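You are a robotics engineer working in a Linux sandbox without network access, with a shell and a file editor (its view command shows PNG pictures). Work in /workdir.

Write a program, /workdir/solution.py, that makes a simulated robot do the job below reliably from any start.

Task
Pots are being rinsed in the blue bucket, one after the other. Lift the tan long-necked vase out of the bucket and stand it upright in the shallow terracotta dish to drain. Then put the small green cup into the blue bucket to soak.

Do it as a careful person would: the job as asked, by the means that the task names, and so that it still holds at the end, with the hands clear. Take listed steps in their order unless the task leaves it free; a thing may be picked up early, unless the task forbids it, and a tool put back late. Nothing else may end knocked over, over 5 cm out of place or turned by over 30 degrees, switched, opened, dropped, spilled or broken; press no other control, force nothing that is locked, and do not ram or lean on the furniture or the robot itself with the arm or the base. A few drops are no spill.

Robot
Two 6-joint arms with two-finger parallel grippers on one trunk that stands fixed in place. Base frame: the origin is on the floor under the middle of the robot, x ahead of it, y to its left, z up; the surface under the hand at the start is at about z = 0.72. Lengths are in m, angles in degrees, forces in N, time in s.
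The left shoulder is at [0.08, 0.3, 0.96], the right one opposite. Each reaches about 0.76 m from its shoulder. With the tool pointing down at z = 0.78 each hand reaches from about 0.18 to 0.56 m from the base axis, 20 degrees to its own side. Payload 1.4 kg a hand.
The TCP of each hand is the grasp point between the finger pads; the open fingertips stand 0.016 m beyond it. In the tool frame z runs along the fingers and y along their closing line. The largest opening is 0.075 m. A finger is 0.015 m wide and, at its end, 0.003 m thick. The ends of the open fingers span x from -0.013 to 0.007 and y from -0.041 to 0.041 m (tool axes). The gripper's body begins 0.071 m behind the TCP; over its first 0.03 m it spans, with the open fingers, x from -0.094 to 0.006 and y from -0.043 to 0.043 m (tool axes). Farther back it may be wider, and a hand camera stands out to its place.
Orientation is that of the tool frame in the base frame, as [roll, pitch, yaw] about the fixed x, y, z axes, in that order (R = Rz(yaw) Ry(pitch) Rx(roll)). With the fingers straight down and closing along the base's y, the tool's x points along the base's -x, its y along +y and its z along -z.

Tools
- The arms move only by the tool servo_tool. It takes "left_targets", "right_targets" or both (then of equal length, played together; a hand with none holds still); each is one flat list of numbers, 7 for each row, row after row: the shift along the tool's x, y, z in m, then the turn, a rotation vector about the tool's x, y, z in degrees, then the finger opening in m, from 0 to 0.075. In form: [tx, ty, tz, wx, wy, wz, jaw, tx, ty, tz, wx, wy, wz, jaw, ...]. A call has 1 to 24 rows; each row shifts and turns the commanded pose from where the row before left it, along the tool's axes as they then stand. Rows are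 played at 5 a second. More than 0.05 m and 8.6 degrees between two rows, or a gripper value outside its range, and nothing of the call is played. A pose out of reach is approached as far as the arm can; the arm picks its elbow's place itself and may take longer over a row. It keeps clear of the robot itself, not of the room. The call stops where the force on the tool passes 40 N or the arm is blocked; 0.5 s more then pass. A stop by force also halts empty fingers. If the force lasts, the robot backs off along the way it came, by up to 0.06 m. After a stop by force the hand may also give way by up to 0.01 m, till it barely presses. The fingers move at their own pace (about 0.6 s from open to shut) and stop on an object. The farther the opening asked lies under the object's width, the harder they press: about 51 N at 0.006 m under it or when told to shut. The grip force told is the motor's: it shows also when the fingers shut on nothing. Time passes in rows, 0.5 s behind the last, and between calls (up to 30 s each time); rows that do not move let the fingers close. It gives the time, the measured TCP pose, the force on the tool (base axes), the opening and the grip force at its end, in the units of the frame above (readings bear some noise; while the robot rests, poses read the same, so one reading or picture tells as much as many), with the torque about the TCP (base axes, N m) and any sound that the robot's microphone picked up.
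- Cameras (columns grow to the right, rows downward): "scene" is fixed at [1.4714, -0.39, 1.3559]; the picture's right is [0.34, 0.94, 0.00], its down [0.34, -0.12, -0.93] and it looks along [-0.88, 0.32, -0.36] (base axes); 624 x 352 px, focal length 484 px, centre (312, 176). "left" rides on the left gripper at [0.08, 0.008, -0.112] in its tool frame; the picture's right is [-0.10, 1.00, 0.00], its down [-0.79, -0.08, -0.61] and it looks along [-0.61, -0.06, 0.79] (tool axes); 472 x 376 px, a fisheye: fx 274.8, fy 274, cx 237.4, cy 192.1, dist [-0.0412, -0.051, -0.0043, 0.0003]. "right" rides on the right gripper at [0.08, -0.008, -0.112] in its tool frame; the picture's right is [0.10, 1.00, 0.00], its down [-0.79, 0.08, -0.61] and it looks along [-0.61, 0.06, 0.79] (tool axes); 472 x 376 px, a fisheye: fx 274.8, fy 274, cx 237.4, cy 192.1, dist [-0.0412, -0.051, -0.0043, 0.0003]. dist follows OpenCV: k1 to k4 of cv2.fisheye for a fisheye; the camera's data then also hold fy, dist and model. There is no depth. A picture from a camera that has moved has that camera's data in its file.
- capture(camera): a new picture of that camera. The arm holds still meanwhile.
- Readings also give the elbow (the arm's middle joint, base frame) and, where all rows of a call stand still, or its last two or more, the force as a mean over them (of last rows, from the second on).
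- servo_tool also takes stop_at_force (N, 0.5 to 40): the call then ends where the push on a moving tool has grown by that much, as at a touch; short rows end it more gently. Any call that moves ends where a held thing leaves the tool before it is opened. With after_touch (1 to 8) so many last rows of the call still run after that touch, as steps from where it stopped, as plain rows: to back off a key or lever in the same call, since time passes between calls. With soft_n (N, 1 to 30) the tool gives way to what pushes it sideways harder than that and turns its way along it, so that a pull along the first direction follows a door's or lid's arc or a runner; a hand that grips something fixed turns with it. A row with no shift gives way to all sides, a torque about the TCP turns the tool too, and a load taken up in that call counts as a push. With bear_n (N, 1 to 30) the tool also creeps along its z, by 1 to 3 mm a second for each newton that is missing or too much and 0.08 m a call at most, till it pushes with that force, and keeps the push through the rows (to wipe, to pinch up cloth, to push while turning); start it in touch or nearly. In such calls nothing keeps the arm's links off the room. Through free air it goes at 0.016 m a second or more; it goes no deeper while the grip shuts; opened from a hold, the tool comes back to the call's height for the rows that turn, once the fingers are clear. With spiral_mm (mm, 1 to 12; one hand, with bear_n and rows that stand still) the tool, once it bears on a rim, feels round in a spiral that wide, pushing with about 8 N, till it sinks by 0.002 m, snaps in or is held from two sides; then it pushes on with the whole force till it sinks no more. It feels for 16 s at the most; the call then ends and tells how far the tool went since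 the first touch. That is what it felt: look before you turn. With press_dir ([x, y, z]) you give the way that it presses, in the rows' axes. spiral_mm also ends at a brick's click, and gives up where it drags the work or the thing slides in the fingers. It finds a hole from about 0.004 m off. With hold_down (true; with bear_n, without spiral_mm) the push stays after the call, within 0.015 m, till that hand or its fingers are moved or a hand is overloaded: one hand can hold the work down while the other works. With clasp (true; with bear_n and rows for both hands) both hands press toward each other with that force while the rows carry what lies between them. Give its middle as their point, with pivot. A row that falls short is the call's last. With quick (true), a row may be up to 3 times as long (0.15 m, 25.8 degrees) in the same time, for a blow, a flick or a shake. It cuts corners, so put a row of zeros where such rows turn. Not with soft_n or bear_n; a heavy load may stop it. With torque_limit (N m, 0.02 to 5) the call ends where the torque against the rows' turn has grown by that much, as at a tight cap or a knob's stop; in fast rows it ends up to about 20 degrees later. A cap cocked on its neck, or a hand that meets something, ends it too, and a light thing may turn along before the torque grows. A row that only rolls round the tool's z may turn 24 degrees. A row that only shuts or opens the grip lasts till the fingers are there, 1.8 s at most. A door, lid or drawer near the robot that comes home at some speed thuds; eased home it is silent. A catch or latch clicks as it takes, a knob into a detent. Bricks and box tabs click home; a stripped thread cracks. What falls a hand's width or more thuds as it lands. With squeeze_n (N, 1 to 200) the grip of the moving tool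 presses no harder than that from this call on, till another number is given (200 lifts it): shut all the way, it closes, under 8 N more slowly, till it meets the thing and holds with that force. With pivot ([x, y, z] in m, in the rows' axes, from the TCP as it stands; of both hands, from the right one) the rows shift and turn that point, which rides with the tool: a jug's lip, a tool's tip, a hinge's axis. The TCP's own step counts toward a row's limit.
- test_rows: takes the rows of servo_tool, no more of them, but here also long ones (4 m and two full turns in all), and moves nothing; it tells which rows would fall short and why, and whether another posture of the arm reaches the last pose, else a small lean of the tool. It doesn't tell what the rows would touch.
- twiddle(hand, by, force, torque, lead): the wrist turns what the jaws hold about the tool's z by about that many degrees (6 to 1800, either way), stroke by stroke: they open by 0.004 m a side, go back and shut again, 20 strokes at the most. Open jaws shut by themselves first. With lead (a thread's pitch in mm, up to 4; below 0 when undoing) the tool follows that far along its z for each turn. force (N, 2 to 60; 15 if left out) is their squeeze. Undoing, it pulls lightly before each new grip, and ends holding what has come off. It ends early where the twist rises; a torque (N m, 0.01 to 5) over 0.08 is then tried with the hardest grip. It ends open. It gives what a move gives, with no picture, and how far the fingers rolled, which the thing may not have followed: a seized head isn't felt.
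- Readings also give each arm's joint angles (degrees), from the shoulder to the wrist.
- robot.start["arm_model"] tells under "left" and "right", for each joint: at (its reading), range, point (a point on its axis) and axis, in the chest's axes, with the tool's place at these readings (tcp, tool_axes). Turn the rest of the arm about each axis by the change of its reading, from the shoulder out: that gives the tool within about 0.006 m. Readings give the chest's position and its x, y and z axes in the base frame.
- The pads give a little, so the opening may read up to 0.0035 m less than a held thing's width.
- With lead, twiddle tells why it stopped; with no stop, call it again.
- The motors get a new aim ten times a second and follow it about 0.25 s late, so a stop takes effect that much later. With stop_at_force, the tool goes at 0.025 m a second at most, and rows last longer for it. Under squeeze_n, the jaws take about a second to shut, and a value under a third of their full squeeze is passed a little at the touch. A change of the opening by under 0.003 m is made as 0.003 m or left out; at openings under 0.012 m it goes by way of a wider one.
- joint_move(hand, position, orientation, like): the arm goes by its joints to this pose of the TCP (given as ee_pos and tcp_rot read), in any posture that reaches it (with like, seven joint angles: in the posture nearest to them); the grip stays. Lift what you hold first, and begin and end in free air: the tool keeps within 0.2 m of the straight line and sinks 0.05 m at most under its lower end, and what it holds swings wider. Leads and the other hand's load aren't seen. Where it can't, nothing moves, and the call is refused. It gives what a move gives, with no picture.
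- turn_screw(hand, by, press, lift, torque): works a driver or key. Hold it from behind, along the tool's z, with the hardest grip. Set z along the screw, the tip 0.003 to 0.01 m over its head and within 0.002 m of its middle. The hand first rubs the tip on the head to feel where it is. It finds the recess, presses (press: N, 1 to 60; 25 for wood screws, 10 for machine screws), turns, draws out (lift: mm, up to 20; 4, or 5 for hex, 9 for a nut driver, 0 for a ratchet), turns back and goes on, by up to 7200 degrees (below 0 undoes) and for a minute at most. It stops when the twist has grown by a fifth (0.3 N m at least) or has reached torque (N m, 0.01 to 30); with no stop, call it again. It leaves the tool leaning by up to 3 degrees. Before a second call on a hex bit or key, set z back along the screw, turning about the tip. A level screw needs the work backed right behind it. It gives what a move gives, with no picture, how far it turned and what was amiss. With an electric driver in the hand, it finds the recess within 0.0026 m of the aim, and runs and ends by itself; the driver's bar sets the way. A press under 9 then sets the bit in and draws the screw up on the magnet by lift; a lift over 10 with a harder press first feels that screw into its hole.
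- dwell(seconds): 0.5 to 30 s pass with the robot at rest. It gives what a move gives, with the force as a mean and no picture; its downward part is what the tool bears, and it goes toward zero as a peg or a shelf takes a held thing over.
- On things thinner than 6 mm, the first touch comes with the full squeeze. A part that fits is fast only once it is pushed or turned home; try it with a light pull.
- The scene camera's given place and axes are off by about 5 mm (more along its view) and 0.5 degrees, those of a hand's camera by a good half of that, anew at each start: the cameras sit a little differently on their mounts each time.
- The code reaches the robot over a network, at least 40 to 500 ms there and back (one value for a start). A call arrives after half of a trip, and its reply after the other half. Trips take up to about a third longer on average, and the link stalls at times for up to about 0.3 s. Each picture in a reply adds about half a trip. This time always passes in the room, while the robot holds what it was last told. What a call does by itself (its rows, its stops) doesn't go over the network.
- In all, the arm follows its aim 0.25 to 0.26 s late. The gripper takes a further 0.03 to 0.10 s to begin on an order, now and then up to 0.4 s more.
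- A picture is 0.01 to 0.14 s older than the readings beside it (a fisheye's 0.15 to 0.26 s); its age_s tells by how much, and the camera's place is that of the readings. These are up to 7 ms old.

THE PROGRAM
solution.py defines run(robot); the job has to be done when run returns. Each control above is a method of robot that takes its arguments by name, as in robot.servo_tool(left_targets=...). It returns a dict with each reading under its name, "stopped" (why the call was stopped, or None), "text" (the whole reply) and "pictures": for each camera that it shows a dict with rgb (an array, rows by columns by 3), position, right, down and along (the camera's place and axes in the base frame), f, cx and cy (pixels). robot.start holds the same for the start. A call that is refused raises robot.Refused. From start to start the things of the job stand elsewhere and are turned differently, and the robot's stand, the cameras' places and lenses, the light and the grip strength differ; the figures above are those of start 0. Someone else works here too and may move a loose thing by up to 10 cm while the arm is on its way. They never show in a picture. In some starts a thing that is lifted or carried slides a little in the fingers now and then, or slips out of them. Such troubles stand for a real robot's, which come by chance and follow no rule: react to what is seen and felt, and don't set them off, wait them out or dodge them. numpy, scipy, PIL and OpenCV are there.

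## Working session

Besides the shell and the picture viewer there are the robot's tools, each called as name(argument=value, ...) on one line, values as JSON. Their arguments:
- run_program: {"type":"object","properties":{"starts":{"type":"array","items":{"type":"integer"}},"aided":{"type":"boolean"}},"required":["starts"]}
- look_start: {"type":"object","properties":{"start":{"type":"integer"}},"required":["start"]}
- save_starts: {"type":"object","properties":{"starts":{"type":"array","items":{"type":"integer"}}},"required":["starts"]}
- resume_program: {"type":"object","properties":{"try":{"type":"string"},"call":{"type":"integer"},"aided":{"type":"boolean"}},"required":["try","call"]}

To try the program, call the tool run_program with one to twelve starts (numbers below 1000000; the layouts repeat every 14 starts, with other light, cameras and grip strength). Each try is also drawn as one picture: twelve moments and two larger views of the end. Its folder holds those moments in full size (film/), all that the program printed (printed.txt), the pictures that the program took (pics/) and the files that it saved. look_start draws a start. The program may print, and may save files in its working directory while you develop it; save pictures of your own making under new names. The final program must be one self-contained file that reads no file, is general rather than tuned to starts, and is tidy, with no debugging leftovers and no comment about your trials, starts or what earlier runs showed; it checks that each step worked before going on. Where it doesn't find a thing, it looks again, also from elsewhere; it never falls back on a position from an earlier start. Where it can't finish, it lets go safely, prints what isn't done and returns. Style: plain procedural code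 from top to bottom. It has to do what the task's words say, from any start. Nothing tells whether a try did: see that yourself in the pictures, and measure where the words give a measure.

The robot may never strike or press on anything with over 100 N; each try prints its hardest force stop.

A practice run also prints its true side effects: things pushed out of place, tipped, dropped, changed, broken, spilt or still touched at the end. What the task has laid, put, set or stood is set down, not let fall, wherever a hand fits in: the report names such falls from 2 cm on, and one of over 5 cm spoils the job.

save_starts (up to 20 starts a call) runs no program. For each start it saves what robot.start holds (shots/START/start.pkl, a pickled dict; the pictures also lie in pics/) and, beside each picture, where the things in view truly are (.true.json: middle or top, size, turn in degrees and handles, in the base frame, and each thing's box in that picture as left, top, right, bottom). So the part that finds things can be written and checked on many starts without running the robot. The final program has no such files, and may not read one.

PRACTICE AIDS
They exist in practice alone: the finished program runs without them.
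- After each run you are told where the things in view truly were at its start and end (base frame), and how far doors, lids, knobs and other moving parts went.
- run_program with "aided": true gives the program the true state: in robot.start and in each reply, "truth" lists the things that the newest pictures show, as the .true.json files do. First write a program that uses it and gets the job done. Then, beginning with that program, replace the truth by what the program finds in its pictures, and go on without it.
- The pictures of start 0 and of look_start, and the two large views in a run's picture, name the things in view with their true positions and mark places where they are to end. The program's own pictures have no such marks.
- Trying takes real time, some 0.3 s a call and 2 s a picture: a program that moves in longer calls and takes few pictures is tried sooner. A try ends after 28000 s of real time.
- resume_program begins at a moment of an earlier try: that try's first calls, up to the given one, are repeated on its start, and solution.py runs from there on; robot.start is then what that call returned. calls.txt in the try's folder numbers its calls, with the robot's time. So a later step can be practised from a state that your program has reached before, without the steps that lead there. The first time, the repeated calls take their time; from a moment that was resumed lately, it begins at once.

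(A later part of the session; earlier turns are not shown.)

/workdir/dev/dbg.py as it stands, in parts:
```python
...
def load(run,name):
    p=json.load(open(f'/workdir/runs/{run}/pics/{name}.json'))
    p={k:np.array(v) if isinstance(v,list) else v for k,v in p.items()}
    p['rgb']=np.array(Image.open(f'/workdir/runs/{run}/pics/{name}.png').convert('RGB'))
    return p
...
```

```bash
cd /workdir && cat -n dev/main.py | sed -n 330,800p
```

```text
   330	            return
   331	        miss = np.linalg.norm(position - arm["position"])
   332	        corrected += miss
   333	        if miss < tolerance or corrected > 0.05:
   334	            return
   335	
   336	
   337	def set_jaw(arm, opening):
   338	    if opening != arm["jaw"]:
   339	        arm["jaw"] = opening
   340	        play(arm, [[0] * 6] * 4)
   341	
   342	
   343	def travel(arm, position, stance):
   344	    """Takes the empty hand to a pose, crossing the table at a height that is clear of the things."""
   345	    if apart(position, arm["position"]) > 0.04:
   346	        for place, place_stance in ((arm["position"], arm["stance"]), (position, stance)):
   347	            if place[2] < CLEAR - 0.02:
   348	                move(arm, at_height(place, CLEAR), place_stance)
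   349	    settle(arm, position, stance, 0.008)
   350	
   351	
   352	def park(arm):
   353	    """Withdraws the hand upward and toward its own side."""
   354	    ahead = unit(np.array([1.0, 0.3 * np.sign(arm["base"][1]), 0.0]))
   355	    travel(arm, at_height(arm["base"] + 0.25 * ahead, CLEAR + 0.02), (ahead, 35))
   356	
   357	
   358	def view(arm, place, back=0.13):
   359	    """Takes the empty hand to where its camera looks down on a place; gives the picture."""
   360	    ahead = outward(arm, place)
   361	    travel(arm, at_height(place - back * ahead, CLEAR), (ahead, 25))
   362	    set_jaw(arm, OPEN)
   363	    return hand_picture(arm)
   364	
   365	
   366	def locate(arm, search):
   367	    """Searches the scene camera's picture, then the hand camera's from several lookouts; gives a foot, or None."""
   368	    seen = search(scene_picture(arm))
   369	    side = np.sign(arm["base"][1])
   370	    for x, y in ((0.6, 0.2), (0.52, 0.0), (0.42, 0.15), (0.45, 0.35), (0.62, 0.35)):
   371	        seen = seen or search(view(arm, np.array([x, side * y, TABLE])))
   372	    if seen is None:
   373	        park(arm)
   374	        seen = search(scene_picture(arm))
   375	    return seen and seen["foot"]
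   376	
   377	
   378	# ---------------------------------------------------------------- handling
   379	
   380	def holds(arm):
   381	    return arm["jaw"] == 0 and arm["opening"] > 0.02
   382	
   383	
   384	def grasp(arm, foot, look, offset, stance, stages):
   385	    """Closes in on a thing stage by stage, looking anew at each, and grips it; tells whether it is held.
   386	
   387	    The offset leads from the thing's foot to the grip. A stage tells how far back from the grip and how far over it
   388	    the hand stops, and how much less it tilts there. Where the thing has gone, the hand backs off.
   389	    """
   390	    ahead, tilt = stance
   391	    stops = [(offset - back * ahead + over * UP, (ahead, tilt - less)) for back, over, less in stages]
   392	    travel(arm, foot + stops[0][0], stops[0][1])
   393	    set_jaw(arm, OPEN)
   394	    for stage, (stop, stop_stance) in enumerate(stops + [(offset, stance)] * 3):
   395	        if stage > 0:
   396	            settle(arm, foot + stop, stop_stance, 0.005 if stage < len(stops) else 0.003, 0.02)
   397	        seen = look(foot)
   398	        if seen is None or apart(seen, foot) > (0.07 if stage == 0 else 0.025):
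   399	            break
   400	        foot = seen
   401	        if np.linalg.norm(foot + offset - arm["position"]) < 0.005:
   402	            set_jaw(arm, 0)
   403	            arm["hang"] = arm["rotation"].T @ np.column_stack([foot - arm["position"], UP])
   404	            arm["source"] = foot, offset, stance
   405	            if holds(arm):
   406	                return True
   407	            set_jaw(arm, OPEN)
   408	            break
   409	    move(arm, at_height(arm["position"], foot[2] + stops[0][0][2]), arm["stance"], 0.02)
   410	    return False
   411	
   412	
   413	def held_pose(arm):
   414	    """The foot and the axis of the held thing."""
   415	    foot, axis = (arm["rotation"] @ arm["hang"]).T
   416	    return arm["position"] + foot, axis
   417	
   418	
   419	def held_length(arm):
   420	    """How far along the held thing's axis its foot lies under the TCP."""
   421	    return -arm["hang"][:, 0] @ arm["hang"][:, 1]
   422	
   423	
   424	def watch_grip(arm, thing):
   425	    """Measures anew how the held thing hangs, for it may slide; gives the picture, with the thing masked."""
   426	    pic = hand_picture(arm)
   427	    foot, axis = held_pose(arm)
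   428	    seen = best_fit([fit(pic, thing, foot - slide * axis, axis) for slide in (0, 0.012, 0.024, 0.036)])
   429	    if seen:
   430	        arm["hang"] = arm["rotation"].T @ np.column_stack([seen["foot"] - arm["position"], seen["axis"]])
   431	    hide(pic, surface(thing, *held_pose(arm), girth=1.1))
   432	    return pic
   433	
   434	
   435	def climb(arm, z, sound=lambda: True):
   436	    """Rises straight up in short steps, so that sag and friction do not take the hand aside, while all is sound."""
   437	    start = arm["position"]
   438	    for _ in range(40):
   439	        height = arm["position"][2]
   440	        if height > z - 0.004:
   441	            return True
   442	        under_way = height > start[2] + 0.012
   443	        ran = move(arm, at_height(start, min(z, height + (0.025 if under_way else 0.008))), arm["stance"], 0.015)
   444	        if not ran or (under_way and not sound()):
   445	            break
   446	    return False
   447	
   448	
   449	def lift(arm, thing, height, most_slide):
   450	    """Lifts the held thing till its foot is so high over where it stood; stops where it slides too far or is lost."""
   451	    foot, offset, _ = arm["source"]
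   452	
   453	    def sound():
   454	        if holds(arm):
   455	            watch_grip(arm, thing)
   456	        return holds(arm) and held_length(arm) < offset[2] + most_slide
   457	
   458	    return all(climb(arm, foot[2] + height + held_length(arm), sound) for _ in range(2))
   459	
   460	
   461	def lower(arm, position, stance):
   462	    """Lowers the hand to a position until it is borne from below; gives how far above that was, or None."""
   463	    for _ in range(45):
   464	        height = arm["position"][2]
   465	        if not holds(arm) or height < position[2] - 0.025:
   466	            break
   467	        step = np.clip(0.6 * (height - position[2] - 0.01), 0.005, 0.025)
   468	        move(arm, at_height(position, height - step), stance, 0.015)
   469	        if height - arm["position"][2] < 0.4 * step and arm["aim"][0][2] < arm["position"][2] - 0.004:
   470	            return arm["position"][2] - position[2]
   471	    return None
   472	
   473	
   474	def let_go(arm):
   475	    """Opens the fingers, which hold nothing or a thing that stands, and takes them off it upward."""
   476	    set_jaw(arm, OPEN)
   477	    move(arm, arm["position"] + 0.09 * UP - 0.04 * arm["stance"][0], arm["stance"], 0.02)
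   478	
   479	
   480	def put_back(arm):
   481	    """Sets the held thing down where it was taken from."""
   482	    foot, offset, stance = arm["source"]
   483	    position = at_height(foot + offset, foot[2] + held_length(arm))
   484	    if apart(position, arm["position"]) > 0.025:
   485	        high = position + (RIM_HEIGHT + 0.03) * UP
   486	        climb(arm, high[2])
   487	        settle(arm, high, stance, pace=0.02)
   488	    lower(arm, position, stance)
   489	    let_go(arm)
   490	
   491	
   492	# ---------------------------------------------------------------- the vase
   493	
   494	def grasp_vase(arm, vase, dish):
   495	    def look(foot):
   496	        neck = find_vase(hand_picture(arm), foot)
   497	        return neck and neck["foot"] + VASE_GRIP * (neck["axis"] - UP)
   498	
   499	    # The tilt has to stay the same all the way, for the vase to stay upright.
   500	    tilt = max(tilt_to_reach(arm, at_height(place, TABLE + 0.38), outward(arm, place), VASE_TILT)
   501	               for place in (vase, dish))
   502	    return grasp(arm, vase, look, VASE_GRIP * UP, (outward(arm, vase), tilt), [(0.09, 0.085, 15), (0.05, 0.02, 0)])
   503	
   504	
   505	def stand_vase(arm, dish, dish_in_scene):
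   506	    """Carries the lifted vase over the dish, following it if it is moved, and lowers it; tells whether it stands."""
   507	    foot, _, (_, tilt) = arm["source"]
   508	    floor = foot[2] + DISH["floor"] - BUCKET["floor"]
   509	    for over in (RIM_HEIGHT + 0.03, 0.065):
   510	        for _ in range(3):
   511	            settle(arm, at_height(dish, floor + over + held_length(arm)), (outward(arm, dish), tilt), 0.008, 0.02)
   512	            if not holds(arm):
   513	                return False
   514	            watch_grip(arm, NECK)
   515	            pic = scene_picture(arm)
   516	            hide(pic, surface(VASE, *held_pose(arm), girth=1.4))
   517	            seen = dish_in_scene and find(pic, DISH, dish_in_scene["foot"])
   518	            if not seen or apart(seen["foot"], dish_in_scene["foot"]) < 0.015:
   519	                break
   520	            dish, dish_in_scene = dish + seen["foot"] - dish_in_scene["foot"], seen
   521	    short = lower(arm, at_height(dish, floor + held_length(arm)), (outward(arm, dish), tilt))
   522	    return short is not None and short < 0.015
   523	
   524	
   525	def vase_in_dish(arm, place):
   526	    """Looks whether the vase stands upright on the floor of the dish at a place."""
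   527	    pic = view(arm, place)
   528	    neck = find_vase(pic, at_height(place, TABLE + DISH["floor"]))
   529	    if neck is None:
   530	        return False
   531	    hide(pic, surface(VASE, neck["foot"], neck["axis"]))
   532	    dish = find(pic, DISH, at_height(place, TABLE))
   533	    if dish is None:
   534	        return False
   535	    aside = np.cross(neck["foot"] + VASE_GRIP * neck["axis"] - dish["foot"], dish["axis"])
   536	    return np.linalg.norm(aside) < 0.035 and neck["axis"] @ dish["axis"] > np.cos(np.radians(10))
   537	
   538	
   539	def drain_vase(arm):
   540	    """Lifts the vase out of the bucket and stands it in the dish; tells whether it stands there."""
   541	    last_place = None
   542	    for _ in range(ATTEMPTS):
   543	        dish = locate(arm, lambda pic: find(pic, DISH))
   544	        vase = locate(arm, lambda pic: find_vase(pic, last_place) or find_vase(pic))
   545	        if dish is None or vase is None:
   546	            return False
   547	        seen = find(view(arm, dish), DISH, at_height(dish, TABLE))
   548	        if seen is None:
   549	            continue
   550	        dish = level_by(arm, seen)
   551	        dish_in_scene = find(scene_picture(arm), DISH, at_height(dish, TABLE), 0.07)
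   552	        if not grasp_vase(arm, vase, dish):
   553	            continue
   554	        lifted = lift(arm, NECK, RIM_HEIGHT + 0.03, 0.02)
   555	        if not (lifted and stand_vase(arm, dish, dish_in_scene)) and holds(arm):
   556	            put_back(arm)
   557	            continue
   558	        last_place = at_height(arm["position"], TABLE + DISH["floor"])
   559	        let_go(arm)
   560	        if lifted and vase_in_dish(arm, last_place):
   561	            return True
   562	    return False
   563	
   564	
   565	# ---------------------------------------------------------------- the cup
   566	
   567	def grasp_cup(arm, cup, bucket):
   568	    def look(foot):
   569	        pic = hand_picture(arm)
   570	        seen = find(pic, CUP, foot, 0.03) or find(pic, CUP, foot)
   571	        return seen and level_by(arm, seen)
   572	
   573	    def room(degrees):
   574	        """How well the open hand keeps off the bucket when it faces so far aside; straight out is preferred."""
   575	        ahead = turned(outward(arm, cup), degrees)
   576	        rotation = attitude(ahead, tilt_to_reach(arm, grip, ahead, CUP_TILT))
   577	        hand = np.vstack([*gripper_parts(OPEN), CAMERA]) @ rotation.T + grip
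   578	        low = hand[hand[:, 2] < bucket[2] + RIM_HEIGHT + 0.02]
   579	        return min(np.linalg.norm((low - bucket)[:, :2], axis=1).min() - RIM_RADIUS, 0.02) - 0.0002 * abs(degrees)
   580	
   581	    grip = cup + CUP_GRIP * UP
   582	    ahead = turned(outward(arm, cup), max(range(-60, 61, 10), key=room))
   583	    stance = ahead, tilt_to_reach(arm, grip, ahead, CUP_TILT)
   584	    return grasp(arm, cup, look, CUP_GRIP * UP - CUP_AHEAD * ahead, stance, [(0.07, 0.135, 10), (0.015, 0.045, 0)])
   585	
   586	
   587	def enter_bucket(arm, bucket):
   588	    """Brings the held cup into the bucket's mouth stage by stage, looking anew at each; gives the bucket, or None."""
   589	    stages = [(0.06, 0.04), (0.0, 0.025), (0.0, -0.035)]
   590	    stage = 0
   591	    for _ in range(10):
   592	        back, over = stages[stage]
   593	        ahead = outward(arm, bucket)
   594	        position = bucket + (IN_BUCKET - back) * ahead + (RIM_HEIGHT + over + held_length(arm)) * UP
   595	        if stage == 0:
   596	            climb(arm, min(position[2], arm["position"][2] + 0.08))
   597	        settle(arm, position, (ahead, CUP_TILT), 0.008, 0.03)
   598	        seen = holds(arm) and find(watch_grip(arm, CUP), BUCKET, bucket)
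   599	        if not seen:
   600	            return None
   601	        # The held cup lies midway between the fingers: what it seems to lie aside is the camera's error.
   602	        seen = level_by(arm, seen) - arm["hang"][1, 0] * arm["rotation"][:, 1]
   603	        moved, bucket = apart(seen, bucket), seen
   604	        if moved > (0.04, 0.02, 0.02)[stage]:
   605	            stage = 0
   606	        elif stage == len(stages) - 1:
   607	            return bucket
   608	        else:
   609	            stage += 1
   610	    return None
   611	
   612	
   613	def sink_cup(arm, bucket):
   614	    """Sets the held cup down in the bucket and takes the hand out; it keeps the cup where it gets no depth."""
   615	    for most_short in (0.015, 0.015, 0.035):
   616	        bucket = enter_bucket(arm, bucket)
   617	        if bucket is None:
   618	            break
   619	        ahead = outward(arm, bucket)
   620	        place = bucket + IN_BUCKET * ahead + (BUCKET["floor"] + held_length(arm)) * UP
   621	        short = lower(arm, place, (ahead, CUP_TILT))
   622	        if short is not None and short < most_short:
   623	            set_jaw(arm, arm["opening"] + 0.006)
   624	        climb(arm, bucket[2] + RIM_HEIGHT + 0.04)
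   625	        if not holds(arm):
   626	            break
   627	
   628	
   629	def cup_in_bucket(arm, place):
   630	    """Looks into the bucket at a place for the cup's colour."""
   631	    pic = view(arm, place, 0.03)
   632	    bucket = find(pic, BUCKET, at_height(place, TABLE))
   633	    if bucket is None:
   634	        return False
   635	    inside = project(pic, surface(BUCKET, bucket["foot"], bucket["axis"], girth=0.45)[:16])
   636	    share = sample(likeness(pic, CUP) * pic["usable"], inside).mean()
   637	    return share > 0.05
   638	
   639	
   640	def soak_cup(arm):
   641	    """Puts the cup into the bucket; tells whether it is seen there."""
   642	    for _ in range(ATTEMPTS):
   643	        bucket = locate(arm, lambda pic: find(pic, BUCKET))
   644	        if bucket is None:
   645	            return False
   646	        cup = locate(arm, lambda pic: find(pic, CUP))
   647	        if cup is None or apart(cup, bucket) < RIM_RADIUS:
   648	            return cup_in_bucket(arm, bucket)
   649	        if not grasp_cup(arm, cup, bucket):
   650	            continue
   651	        lifted = lift(arm, CUP, 0.035, 0.012)
   652	        if lifted:
   653	            rise = arm["position"] - 0.04 * arm["stance"][0]
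   654	            move(arm, at_height(rise, TABLE + RIM_HEIGHT + 0.04 + held_length(arm)), arm["stance"], 0.03)
   655	            sink_cup(arm, bucket)
   656	        if holds(arm):
   657	            put_back(arm)
   658	        elif lifted and cup_in_bucket(arm, bucket):
   659	            return True
   660	        else:
   661	            park(arm)
   662	    return False
   663	
   664	
   665	# ---------------------------------------------------------------- the job
   666	
   667	def new_arm(robot, name):
   668	    start = robot.start
   669	    model = start["arm_model"][name]
   670	    base, shoulder, _, elbow, wrist = np.array(model["point"][:5])
   671	    arm = {"robot": robot, "name": name, "jaw": OPEN, "slant": np.eye(3), "stance": (np.array([1.0, 0.0, 0.0]), 0),
   672	           "base": at_height(base, shoulder[2]) + start["chest position"], "shoulder_out": apart(shoulder, base),
   673	           "length": np.linalg.norm(elbow - shoulder) + np.linalg.norm(wrist - elbow),
   674	           "wrist": np.array(model["tool_axes"]) @ (wrist - model["tcp"])}
   675	    take_readings(arm, start)
   676	    arm["aim"] = arm["position"], arm["rotation"]
   677	    pic = prepare(start["pictures"][name], 0)
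   678	    for part in gripper_parts(arm["opening"]):
   679	        hide(pic, part @ arm["rotation"].T + arm["position"])
   680	    arm["white"] = table_colour(pic)
   681	    arm["scene_white"] = table_colour(prepare(start["pictures"]["scene"], 0))
   682	    return arm
   683	
   684	
   685	def run(robot):
   686	    left, right = new_arm(robot, "left"), new_arm(robot, "right")
   687	    drained = drain_vase(left)
   688	    park(left)
   689	    if not drained:
   690	        print("Not done: the vase is not standing in the dish, and the cup is not in the bucket.")
   691	        return
   692	    soaked = soak_cup(right)
   693	    park(right)
   694	    print("Done." if soaked else "Not done: the vase stands in the dish, but the cup is not seen in the bucket.")
```

```bash
cd /workdir && cat dev/wrap.py; echo ------; cat dev/h.py; echo -----; cat dev/tr; echo ----; cat dev/ev.py; ls runs | tail -30
```

```text
# ======== development logging (not part of the final program) ========
import pickle as _pk, sys as _sys, traceback as _tb
_LOG=[]; _OUT=[]; _CUR={'pic':None,'T':{}}
_N={'long-necked vase':'vase','small slop tub':'tub','terracotta dish':'dish','green cup':'cup'}
def _chain():
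    f=_sys._getframe(2); n=[]
    while f and f.f_code.co_name!='run':
        if not f.f_code.co_name.startswith(('_','<')) and f.f_code.co_name not in ('play','command','move','g','drain_vase','soak_cup','hand_picture','scene_picture','sound','look'): n.append(f.f_code.co_name)
        f=f.f_back
    return '/'.join(n[::-1])
def _tr(r):
    s=''
    for t in r.get('truth') or []:
        n=_N.get(t['name'])
        if n:
            v=(tuple(t['centre']),t['tilt'],t['foot_top_z'][0])
            if _CUR['T'].get(n)!=v: s+=' %s(%.3f %.3f z%.3f t%d)'%(n,*v[0][:2],v[2],v[1])
            _CUR['T'][n]=v
    return s
class _Proxy:
    def __init__(s,r): s.r=r; s.start=r.start; s.Refused=r.Refused; s.n=0; _OUT.append('start'+_tr(r.start))
    def servo_tool(s,**k):
        r=s.r.servo_tool(**k); s.n+=1
        h='left' if 'left_targets' in k else 'right'
        arm=_sys._getframe(1).f_locals.get('arm')
        p=np.array(r[h+'_ee_pos']); b=(arm['aim'][0]-p)*1000 if arm else p*0
        ex=[l for l in r['text'].split('\n') if ':' not in l or not l.startswith(('left','right','t:','chest'))]
        _OUT.append('%3d %5.1f %-44s %s %.3f %.3f %.3f lag %3.0f %3.0f %3.0f o%.4f Fz%.0f%s%s%s'%(s.n,r['t'],_chain(),h[0],*p,*b,r[h+'_opening'],r[h+'_wrist_force'][2],_tr(r),' STOP '+str(r['stopped']) if r['stopped'] else '',' TEXT '+str(ex) if ex else ''))
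        return r
    def capture(s,**k):
        r=s.r.capture(**k); s.n+=1; _CUR['n']=s.n; _CUR['cam']=k['camera']
        _OUT.append('%3d       %-44s capture %s%s'%(s.n,_chain(),k['camera'],_tr(r)))
        return r
    def __getattr__(s,a):
        def f(**k):
            r=getattr(s.r,a)(**k); s.n+=1; _OUT.append('%3d %s %s'%(s.n,a,r['text'][:300] if a=='test_rows' else '')); return r
        return f
def _name(thing):
    return next((k for k,v in globals().items() if v is thing and k.isupper()),'?')
def _wrap(fn):
    def g(pic,thing,*a,**k):
        top=not _CUR.get('in'); _CUR['in']=True
        try: r=fn(pic,thing,*a,**k)
        finally:
            if top: _CUR['in']=False
        if top:
            n=_name(thing); t=_CUR['T'].get({'BUCKET':'tub','NECK':'vase','BELLY':'vase'}.get(n,n.lower()))
            H=thing['outline'][-1][1]
            if r: _OUT.append('            %s %s: %s err %s ax %s e%.2f f%.2f d%.1f'%(fn.__name__,n,r['foot'].round(3),((r['foot']+r['axis']*H/2-t[0])*1000).round() if t else '',np.degrees(r['axis'][:2]).round(1),r['edge'],r['fill'],r['doubt']*1000))
            else: _OUT.append('            %s %s: NONE'%(fn.__name__,n))
            _LOG.append(dict(n=_CUR.get('n'),cam=_CUR.get('cam'),fn=fn.__name__,thing=n,args=(a,k),res=r,truth=dict(_CUR['T']),chain=_chain(),
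                pic={x:(y.astype(np.uint8) if x in('rgb','usable') else y) for x,y in pic.items() if x!='chroma'},white=_CUR.get('white')))
        return r
    return g
find=_wrap(find)
def _ret(fn):
    def _g(*a,**k):
        r=fn(*a,**k)
        _OUT.append('         => %s %s'%(fn.__name__,np.round(r,3) if isinstance(r,(np.ndarray,float)) else r))
        return r
    return _g
for _n in ('grasp','lift','lower','stand_vase','vase_in_dish','cup_in_bucket','enter_bucket','locate','drain_vase','soak_cup','level_by'):
    if _n in globals(): globals()[_n]=_ret(globals()[_n])
_wg=watch_grip; _bf=best_fit
def best_fit(fits):
    r=_bf(fits); _CUR['fits']=fits; _CUR['best']=r
    return r
def watch_grip(arm,thing):
    pic=_wg(arm,thing); b=_CUR['best']; f,a=held_pose(arm)
    _OUT.append('            grip %s len %.4f ax %s %s'%(_name(thing),held_length(arm),np.degrees(a[:2]).round(1),'e%.2f f%.2f d%.1f'%(b['edge'],b['fill'],b['doubt']*1000) if b else 'NOFIT '+str([(round(x['edge'],2),round(x['fill'],2)) for x in _CUR['fits'] if x])))
    return pic
_prep=prepare
def prepare(raw,white):
    _CUR['white']=white
    return _prep(raw,white)
_run=run
def run(robot):
    try: _run(_Proxy(robot))
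    except Exception:
        _OUT.append(_tb.format_exc()); print(_tb.format_exc()[-600:])
    open('trace.txt','w').write('\n'.join(_OUT)+'\n'); _pk.dump(_LOG,open('log.pkl','wb'))
------
import sys,pickle,json,glob,importlib.util,numpy as np,cv2
sp=importlib.util.spec_from_file_location('m','/workdir/dev/main.py'); m=importlib.util.module_from_spec(sp); sp.loader.exec_module(m)
N={'long-necked vase':'vase','small slop tub':'tub','terracotta dish':'dish','green cup':'cup'}
def start(i):
    s=pickle.load(open(f'/workdir/shots/{i}/start.pkl','rb')); T={}
    for f in glob.glob(f'/workdir/shots/{i}/pics/*.true.json'):
        j=json.load(open(f)); j=j if isinstance(j,list) else j.get('things',j)
        for t in j:
            if t['name'] in N: T[N[t['name']]]=np.array([*t['centre'][:2],t['foot_top_z'][0]])
    return s,T
def scene(s):
    r=s['pictures']['scene']; return m.prepare(r,m.table_colour(m.prepare(r,0)))
def crop(pic,items,size=330,like=None,pad=1.35):
    P=[m.project(pic,m.contour(t,f,a,pic['position'])[0]) for t,f,a,c in items]
    lo,hi=P[0].min(0),P[0].max(0); c=(lo+hi)/2; r=(hi-lo).max()/2*pad; k=size/2/r
    img=pic['rgb'].astype(np.uint8) if like is None else np.dstack([(like*255).astype(np.uint8)]*3)
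    o=cv2.warpAffine(img,np.array([[k,0,size/2-k*c[0]],[0,k,size/2-k*c[1]]]),(size,size),flags=cv2.INTER_CUBIC)
    for p,it in zip(P,items):
        for q in ((p-c)*k+size/2)[::2]: cv2.circle(o,(int(q[0]),int(q[1])),1,it[3],-1)
    return o
def tile(ims,cols,f):
    while len(ims)%cols: ims.append(ims[0]*0)
    cv2.imwrite(f,np.vstack([np.hstack(ims[i:i+cols]) for i in range(0,len(ims),cols)])[...,::-1])
def logs(pat):
    for f in sorted(glob.glob('/workdir/runs/'+pat+'/log.pkl')):
        for e in pickle.load(open(f,'rb')):
            e['run']=f.split('/')[-2]; yield e
def relive(e):
    p=e['pic']; q=m.prepare(dict(p,rgb=p['rgb']),e['white']); q['axes']=p['axes']; q['position']=p['position']; q['usable']=p['usable'].astype(np.float32); return q
-----
#!/bin/sh
sed 's/  */ /g' /workdir/runs/$1/trace.txt | grep -v -E "capture (left|right|scene)$" | cut -c1-${2:-140}
----
import re,sys,glob
for f in sorted(sum([glob.glob(a+'/trace.txt') for a in sys.argv[1:]],[]),key=lambda s:(s.split('_')[0],int(re.findall(r'start(\d+)',s)[0]))):
    prev={};out=[];held=None;last=None
    for l in open(f):
        m=re.match(r'\s*(\d+)\s+([\d.]+) (\S+)\s+([lr]) ([-\d.]+) ([-\d.]+) ([-\d.]+) lag.*? o([\d.]+)',l)
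        n=l.split()[0] if l.split() else ''
        for k,x,y,z,t in re.findall(r'(\w+)\(([-\d.]+) ([-\d.]+) z([-\d.]+) t(\d+)\)',l):
            v=tuple(map(float,(x,y,z,t)))
            grip=m and float(m[8])<0.0525 and float(m[8])>0.02 and ((m[4]=='l')==(k=='vase')) and k in('vase','cup')
            if grip:
                d=float(m[7])-v[2]
                if last and last[0]==k and (abs(d-last[1])>0.005 or abs(v[3]-last[2])>4): out.append('%s:%s slide %.0f t%d z%.3f'%(n,k,(d-last[1])*1000,v[3],v[2]))
                last=(k,d,v[3])
            else:
                if last and last[0]==k: last=None
                if k in prev and (((v[0]-prev[k][0])**2+(v[1]-prev[k][1])**2)**.5>0.008 or abs(v[2]-prev[k][2])>0.006): out.append('%s:%s moved %.0f %.0f %.0f t%d'%(n,k,*[(a-b)*1000 for a,b in zip(v[:3],prev[k])],v[3]))
            prev[k]=v
        if 'STOP' in l: out.append(n+':STOP')
    d=((prev['vase'][0]-prev['dish'][0])**2+(prev['vase'][1]-prev['dish'][1])**2)**.5
    print(f.split('/')[1],'off %.0f'%(d*1000),'; '.join(out))
002_start2
003_start2
004_start2
005_start2
006_start0
007_start1
007_start3
007_start4
007_start5
007_start6
007_start7
008_start10
008_start11
008_start12
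008_start13
008_start14
008_start15
008_start16
008_start17
008_start18
008_start19
008_start8
008_start9
009_start16
010_start11
010_start3
```

```bash
cd /workdir && dev/tr 010_start11 150 | sed -n '/grasp_cup/,$p' | head -90; ls runs/010_start11 runs/010_start11/pics | head -80
```

```text
 67 92.8 grasp_cup/grasp/travel r 0.396 -0.300 0.999 lag 1 1 1 o0.0750 Fz1
 68 95.8 grasp_cup/grasp/travel r 0.497 -0.202 1.004 lag 2 3 -2 o0.0750 Fz-1
 69 97.6 grasp_cup/grasp/travel/settle r 0.502 -0.200 0.916 lag -2 3 -8 o0.0750 Fz2
 find CUP: [ 0.563 -0.158 0.715] err [-5. -4. -5.] ax [-0.3 -0.8] e0.88 f1.00 d4.1
 => level_by [ 0.562 -0.161 0.715]
 71 100.9 grasp_cup/grasp/settle r 0.548 -0.171 0.813 lag -2 3 -6 o0.0750 Fz1
 find CUP: [ 0.565 -0.159 0.718] err [-3. -4. -2.] ax [ 0.1 -0. ] e0.85 f1.00 d1.4
 => level_by [ 0.565 -0.159 0.718]
 73 103.3 grasp_cup/grasp/settle r 0.558 -0.160 0.770 lag 2 2 -3 o0.0750 Fz2
 74 104.5 grasp_cup/grasp/settle r 0.561 -0.160 0.772 lag 2 2 -2 o0.0750 Fz1
 find CUP: [ 0.567 -0.156 0.717] err [-1. -1. -3.] ax [1.7 0.9] e0.86 f0.99 d1.0
 => level_by [ 0.568 -0.155 0.717]
 76 106.8 grasp_cup/grasp/set_jaw r 0.562 -0.160 0.773 lag 1 1 -3 o0.0489 Fz1 cup(0.569 -0.155 z0.720 t1)
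 => grasp True
 77 108.2 lift/climb r 0.558 -0.161 0.775 lag 5 3 2 o0.0489 Fz1 cup(0.563 -0.158 z0.720 t3)
 78 109.4 lift/climb r 0.561 -0.160 0.779 lag 7 3 7 o0.0489 Fz-2 cup(0.566 -0.157 z0.723 t3)
 79 110.7 lift/climb r 0.560 -0.160 0.779 lag 9 4 15 o0.0489 Fz-4 cup(0.565 -0.156 z0.723 t3)
 80 111.8 lift/climb r 0.562 -0.159 0.786 lag 8 4 16 o0.0489 Fz-3 cup(0.567 -0.156 z0.731 t3)
 81 113.4 lift/climb r 0.561 -0.160 0.806 lag 10 4 18 o0.0489 Fz-4 cup(0.566 -0.156 z0.750 t3)
 grip CUP len 0.0553 ax [3. 1.6] e0.92 f0.99 d1.1
 => lift True
 83 116.4 r 0.552 -0.167 0.897 lag -14 -12 86 o0.0000 Fz0 cup(0.588 -0.220 z0.717 t88) STOP stopped in row 5 (right hand): the held thing left the too
 84 117.6 sink_cup/enter_bucket/climb r 0.551 -0.167 0.908 lag 1 0 -3 o0.0000 Fz-1
 85 118.8 sink_cup/enter_bucket/climb r 0.552 -0.168 0.916 lag 0 0 -3 o0.0000 Fz1
 86 120.3 sink_cup/enter_bucket/climb r 0.552 -0.168 0.935 lag 0 1 3 o0.0000 Fz-2
 87 121.9 sink_cup/enter_bucket/climb r 0.552 -0.167 0.954 lag 1 1 9 o0.0000 Fz-2
 88 123.3 sink_cup/enter_bucket/climb r 0.553 -0.167 0.965 lag -0 1 10 o0.0000 Fz-2
 89 126.3 sink_cup/enter_bucket/settle r 0.406 -0.059 0.973 lag -1 1 3 o0.0000 Fz2
 => enter_bucket None
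 90 127.9 cup_in_bucket/view/travel/settle r 0.416 -0.052 1.005 lag 1 2 -2 o0.0000 Fz-2
 91 130.8 cup_in_bucket/view/set_jaw r 0.416 -0.053 1.005 lag 0 3 -2 o0.0750 Fz0
 find BUCKET: [ 0.447 -0.041 0.72 ] err [ 0. -9. 0.] ax [ 1.6 -0.2] e0.88 f0.63 d2.5
 => cup_in_bucket False
 93 134.9 park/travel/settle r 0.305 -0.371 1.020 lag -2 1 -2 o0.0750 Fz2
 find BUCKET: [ 0.441 -0.034 0.721] err [-8. -2. 1.] ax [-0. -0.] e0.76 f0.99 d3.5
 => locate [ 0.441 -0.034 0.721]
 find CUP: [ 0.609 -0.218 0.72 ] err [21. 2. 7.] ax [-0. 0.] e0.42 f0.71 d4.1
 => locate [ 0.609 -0.218 0.72 ]
 96 139.7 grasp_cup/grasp/travel r 0.533 -0.231 1.002 lag 0 3 -3 o0.0750 Fz-2
 97 141.5 grasp_cup/grasp/travel/settle r 0.539 -0.228 0.916 lag -2 2 -9 o0.0750 Fz1
 find CUP: NONE
 find CUP: [ 0.544 -0.236 0.744] err [-44. -15. 31.] ax [-0.3 0.6] e0.36 f0.60 d5.3
 => level_by [ 0.543 -0.234 0.744]
 99 144.4 grasp_cup/grasp/settle r 0.523 -0.233 0.832 lag 0 -1 3 o0.0750 Fz-1
100 145.7 grasp_cup/grasp/settle r 0.524 -0.235 0.842 lag 0 -3 5 o0.0750 Fz-2
 find CUP: NONE
 find CUP: NONE
102 148.9 grasp_cup/grasp r 0.522 -0.237 0.931 lag 2 -1 9 o0.0750 Fz-3
 => grasp False
 find BUCKET: [ 0.441 -0.034 0.721] err [-8. -2. 1.] ax [-0. 0.] e0.74 f0.98 d3.5
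 => locate [ 0.441 -0.034 0.721]
 find CUP: [ 0.609 -0.218 0.72 ] err [21. 2. 7.] ax [-0. 0.] e0.43 f0.71 d4.1
 => locate [ 0.609 -0.218 0.72 ]
105 151.9 grasp_cup/grasp/travel/settle r 0.539 -0.231 0.921 lag 1 1 -2 o0.0750 Fz-1
106 153.1 grasp_cup/grasp/travel/settle r 0.537 -0.229 0.911 lag -0 1 -3 o0.0750 Fz0
 find CUP: NONE
 find CUP: [ 0.542 -0.235 0.745] err [-46. -14. 32.] ax [-0.4 0.9] e0.34 f0.59 d4.8
 => level_by [ 0.541 -0.232 0.745]
108 156.1 grasp_cup/grasp/settle r 0.522 -0.233 0.839 lag 0 -1 3 o0.0750 Fz0
109 157.3 grasp_cup/grasp/settle r 0.520 -0.235 0.842 lag 2 -1 6 o0.0750 Fz-1
 find CUP: NONE
 find CUP: NONE
111 160.6 grasp_cup/grasp r 0.521 -0.235 0.932 lag 1 -1 8 o0.0750 Fz-3
 => grasp False
 find BUCKET: [ 0.442 -0.034 0.721] err [-7. -2. 1.] ax [-0. 0.] e0.74 f0.98 d3.5
 => locate [ 0.442 -0.034 0.721]
 find CUP: [ 0.609 -0.218 0.72 ] err [21. 2. 7.] ax [-0. 0.] e0.42 f0.71 d4.1
 => locate [ 0.609 -0.218 0.72 ]
114 163.8 grasp_cup/grasp/travel/settle r 0.538 -0.231 0.920 lag 1 1 -2 o0.0750 Fz-1
115 165.0 grasp_cup/grasp/travel/settle r 0.537 -0.229 0.912 lag -0 1 -4 o0.0750 Fz0
 find CUP: NONE
 find CUP: [ 0.54 -0.233 0.745] err [-48. -12. 32.] ax [-0.4 0.8] e0.35 f0.59 d4.5
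 => level_by [ 0.539 -0.231 0.745]
117 166.9 grasp_cup/grasp r 0.538 -0.229 0.910 lag -1 1 -4 o0.0750 Fz-1
 => grasp False
 find BUCKET: [ 0.442 -0.034 0.721] err [-7. -2. 1.] ax [-0. -0.] e0.74 f0.97 d3.5
 => locate [ 0.442 -0.034 0.721]
 find CUP: [ 0.609 -0.217 0.72 ] err [21. 3. 7.] ax [-0. 0.] e0.47 f0.71 d4.1
 => locate [ 0.609 -0.217 0.72 ]
120 169.8 grasp_cup/grasp/travel/settle r 0.537 -0.228 0.909 lag -2 1 -3 o0.0750 Fz1
 find CUP: NONE
 find CUP: NONE
122 171.6 grasp_cup/grasp r 0.536 -0.228 0.907 lag -1 1 -1 o0.0750 Fz1
 => grasp False
 find BUCKET: [ 0.442 -0.034 0.721] err [-7. -2. 1.] ax [-0. 0.] e0.74 f0.97 d3.5
 => locate [ 0.442 -0.034 0.721]
 find CUP: [ 0.609 -0.218 0.72 ] err [21. 2. 7.] ax [-0. 0.] e0.42 f0.71 d4.1
 => locate [ 0.609 -0.218 0.72 ]
125 174.5 grasp_cup/grasp/travel/settle r 0.535 -0.228 0.906 lag -0 0 3 o0.0750 Fz-0
 find CUP: NONE
runs/010_start11:
calls.txt
film
film.png
log.pkl
pics
printed.txt
solution.py
trace.txt

runs/010_start11/pics:
000_left.json
000_left.png
000_right.json
000_right.png
000_scene.json
000_scene.png
001_scene.json
001_scene.png
004_left.json
004_left.png
006_scene.json
006_scene.png
008_left.json
008_left.png
009_scene.json
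009_scene.png
011_left.json
011_left.png
015_left.json
015_left.png
018_left.json
018_left.png
030_left.json
030_left.png
032_left.json
032_left.png
034_left.json
034_left.png
037_left.json
037_left.png
039_left.json
039_left.png
042_left.json
042_left.png
044_left.json
044_left.png
046_left.json
046_left.png
051_left.json
051_left.png
052_scene.json
052_scene.png
054_left.json
054_left.png
055_scene.json
055_scene.png
075_left.json
075_left.png
077_scene.json
077_scene.png
078_scene.json
078_scene.png
083_right.json
083_right.png
086_right.json
086_right.png
089_right.json
089_right.png
098_right.json
098_right.png
110_right.json
110_right.png
113_scene.json
113_scene.png
114_scene.json
114_scene.png
117_right.json
117_right.png
121_right.json
```

```bash
cd /workdir && dev/tr 010_start3 150 | tail -75; python3 - <<'E'
import json,glob
f=glob.glob('shots/11/pics/*scene*.true.json')[0]
j=json.load(open(f)); j=j if isinstance(j,list) else j.get('things',j)
for t in j:
    if 'cup' in t['name'] or 'vase' in t['name']: print(t)
E
```

```text
 => level_by [ 0.564 -0.075 0.733]
 93 116.0 grasp_cup/grasp/set_jaw r 0.561 -0.079 0.788 lag 4 1 9 o0.0482 Fz-1 cup(0.562 -0.085 z0.720 t0)
 => grasp True
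 94 117.1 lift/climb r 0.559 -0.080 0.790 lag 7 3 15 o0.0482 Fz-3 cup(0.559 -0.086 z0.722 t1)
 95 118.2 lift/climb r 0.559 -0.080 0.796 lag 9 4 17 o0.0482 Fz-4 cup(0.560 -0.087 z0.727 t1)
 96 119.2 lift/climb r 0.560 -0.080 0.802 lag 10 4 20 o0.0482 Fz-3 cup(0.561 -0.086 z0.733 t0)
 97 120.7 lift/climb r 0.563 -0.078 0.825 lag 8 4 19 o0.0482 Fz-4 cup(0.564 -0.085 z0.756 t0)
 grip CUP len 0.0538 ax [-0.3 0.8] e0.91 f0.99 d1.0
 => lift True
 99 123.7 r 0.534 -0.097 0.965 lag 4 -0 17 o0.0482 Fz-4 cup(0.534 -0.100 z0.897 t1)
100 126.2 sink_cup/enter_bucket/settle r 0.514 0.042 0.979 lag 3 3 3 o0.0482 Fz-3 cup(0.519 0.033 z0.909 t2)
101 127.3 sink_cup/enter_bucket/settle r 0.513 0.044 0.964 lag 3 3 4 o0.0482 Fz-3 cup(0.517 0.034 z0.895 t1)
 grip CUP len 0.0543 ax [-0.3 2.1] e0.93 f0.99 d1.0
 find BUCKET: [0.54 0.088 0.736] err [-8. 16. 16.] ax [ 1.4 -0.5] e0.92 f0.96 d1.6
 => level_by [0.546 0.087 0.736]
103 129.6 sink_cup/enter_bucket/settle r 0.558 0.093 0.964 lag 3 5 7 o0.0482 Fz-3 cup(0.566 0.087 z0.886 t11)
 grip CUP len 0.0544 ax [-9.5 -4.9] e0.89 f0.99 d1.1
 find BUCKET: [0.555 0.086 0.738] err [ 2. 14. 18.] ax [-1.9 -0.5] e0.88 f0.99 d1.7
 => level_by [0.547 0.084 0.738]
105 131.8 sink_cup/enter_bucket/settle r 0.561 0.097 0.913 lag 2 3 1 o0.0482 Fz1 cup(0.568 0.090 z0.836 t10)
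106 sink_cup/enter_bucket/watch_grip/watch_grip capture right cup(0.568 0.089 z0.835 t10)
 grip CUP len 0.0546 ax [-5.9 -3.1] e0.90 f0.97 d1.2
 find BUCKET: [0.547 0.085 0.737] err [-4. 11. 17.] ax [-0.4 -1. ] e0.85 f0.99 d1.1
 => level_by [0.545 0.082 0.737]
 => enter_bucket [0.546 0.081 0.737]
107 134.2 sink_cup/lower r 0.557 0.091 0.886 lag 3 2 3 o0.0482 Fz0 cup(0.563 0.085 z0.810 t8)
108 135.6 sink_cup/lower r 0.556 0.090 0.858 lag 6 3 6 o0.0482 Fz-1 cup(0.560 0.083 z0.785 t6)
109 137.1 sink_cup/lower r 0.558 0.091 0.834 lag 6 4 5 o0.0482 Fz-0 cup(0.561 0.084 z0.761 t5)
110 138.4 sink_cup/lower r 0.558 0.092 0.819 lag 7 3 2 o0.0482 Fz-0 cup(0.561 0.084 z0.746 t4)
111 139.4 sink_cup/lower r 0.559 0.093 0.812 lag 6 1 1 o0.0482 Fz1 cup(0.562 0.085 z0.740 t4)
112 140.5 sink_cup/lower r 0.561 0.094 0.812 lag 4 -1 -4 o0.0482 Fz1 cup(0.564 0.086 z0.739 t5)
113 141.6 sink_cup/lower r 0.559 0.092 0.808 lag 3 -3 -5 o0.0482 Fz0 cup(0.562 0.085 z0.736 t4)
114 142.6 sink_cup/lower r 0.558 0.090 0.802 lag 3 -2 -4 o0.0484 Fz1 cup(0.560 0.083 z0.730 t4)
115 143.7 sink_cup/lower r 0.558 0.090 0.799 lag 4 -1 -6 o0.0484 Fz2 cup(0.561 0.083 z0.728 t4)
116 144.8 sink_cup/lower r 0.559 0.091 0.799 lag 3 -1 -10 o0.0484 Fz2 cup(0.562 0.084 z0.728 t4)
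 => lower 0.003
117 146.2 sink_cup/set_jaw r 0.560 0.091 0.799 lag 2 -2 -11 o0.0543 Fz4 cup(0.566 0.086 z0.724 t0) tub(0.551 0.075 z0.720 t0)
118 147.3 sink_cup/climb r 0.560 0.091 0.800 lag 2 -1 -4 o0.0543 Fz-0
119 148.3 sink_cup/climb r 0.562 0.093 0.810 lag 0 -3 -5 o0.0543 Fz0
120 149.4 sink_cup/climb r 0.559 0.090 0.804 lag 2 -1 8 o0.0543 Fz-1
121 150.5 sink_cup/climb r 0.558 0.090 0.811 lag 4 -0 9 o0.0543 Fz-1
122 151.6 sink_cup/climb r 0.560 0.091 0.816 lag 4 0 12 o0.0543 Fz-1
123 153.1 sink_cup/climb r 0.561 0.091 0.841 lag 3 1 13 o0.0543 Fz-2
124 154.6 sink_cup/climb r 0.561 0.092 0.864 lag 3 0 14 o0.0543 Fz-2
125 156.0 sink_cup/climb r 0.560 0.092 0.890 lag 3 0 13 o0.0543 Fz-1
126 157.5 sink_cup/climb r 0.562 0.093 0.921 lag 0 -2 8 o0.0543 Fz0
127 158.6 sink_cup/climb r 0.560 0.090 0.926 lag 0 -1 8 o0.0543 Fz1
128 160.0 cup_in_bucket/view/travel r 0.558 0.089 0.995 lag 2 -0 13 o0.0543 Fz-2
129 161.5 cup_in_bucket/view/travel/settle r 0.525 0.059 1.001 lag 3 -4 11 o0.0543 Fz-2
130 163.2 cup_in_bucket/view/set_jaw r 0.525 0.058 1.001 lag 3 -4 11 o0.0750 Fz-2
 find BUCKET: NONE
 => cup_in_bucket False
132 168.2 park/travel/settle r 0.303 -0.376 1.032 lag -3 -0 -2 o0.0750 Fz1
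133 169.3 park/travel/settle r 0.297 -0.373 1.020 lag -1 1 -2 o0.0750 Fz1
 find BUCKET: [0.549 0.073 0.721] err [-2. -2. 1.] ax [0. 0.] e0.89 f0.93 d4.1
 => locate [0.549 0.073 0.721]
 find CUP: NONE
136 173.1 locate/view/travel/settle r 0.471 -0.225 1.000 lag -1 2 -2 o0.0750 Fz-1
 find CUP: NONE
138 175.9 locate/view/travel/settle r 0.408 -0.072 0.998 lag 2 3 0 o0.0750 Fz-1
 find CUP: NONE
140 178.6 locate/view/travel/settle r 0.304 -0.196 1.001 lag -2 -1 -1 o0.0750 Fz2
 find CUP: NONE
142 181.4 locate/view/travel/settle r 0.317 -0.333 0.997 lag 2 -1 2 o0.0750 Fz1
 find CUP: NONE
144 184.1 locate/view/travel/settle r 0.492 -0.341 1.004 lag 1 2 -2 o0.0750 Fz-3
 find CUP: NONE
146 187.0 locate/park/travel/settle r 0.304 -0.371 1.021 lag -3 1 -2 o0.0750 Fz3
 find CUP: NONE
 => locate None
148 191.8 cup_in_bucket/view/travel/settle r 0.524 0.050 1.003 lag -1 3 -6 o0.0750 Fz-2
 find BUCKET: [0.545 0.088 0.736] err [-7. 11. 16.] ax [-1. -1.1] e1.00 f0.90 d2.5
 => cup_in_bucket True
 => soak_cup True
150 196.7 park/travel/settle r 0.302 -0.368 1.014 lag -2 -1 0 o0.0750 Fz-0
{'name': 'long-necked vase', 'centre': [0.45, -0.035, 0.829], 'size': [0.112, 0.112, 0.208], 'yaw': -90.0, 'tilt': 2, 'foot_top_z': [0.722, 0.936], 'box': [265, 181, 292, 232]}
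{'name': 'green cup', 'centre': [0.568, -0.155, 0.751], 'size': [0.05, 0.05, 0.062], 'yaw': -172.0, 'tilt': 0, 'foot_top_z': [0.72, 0.782], 'box': [198, 286, 229, 332]}
```

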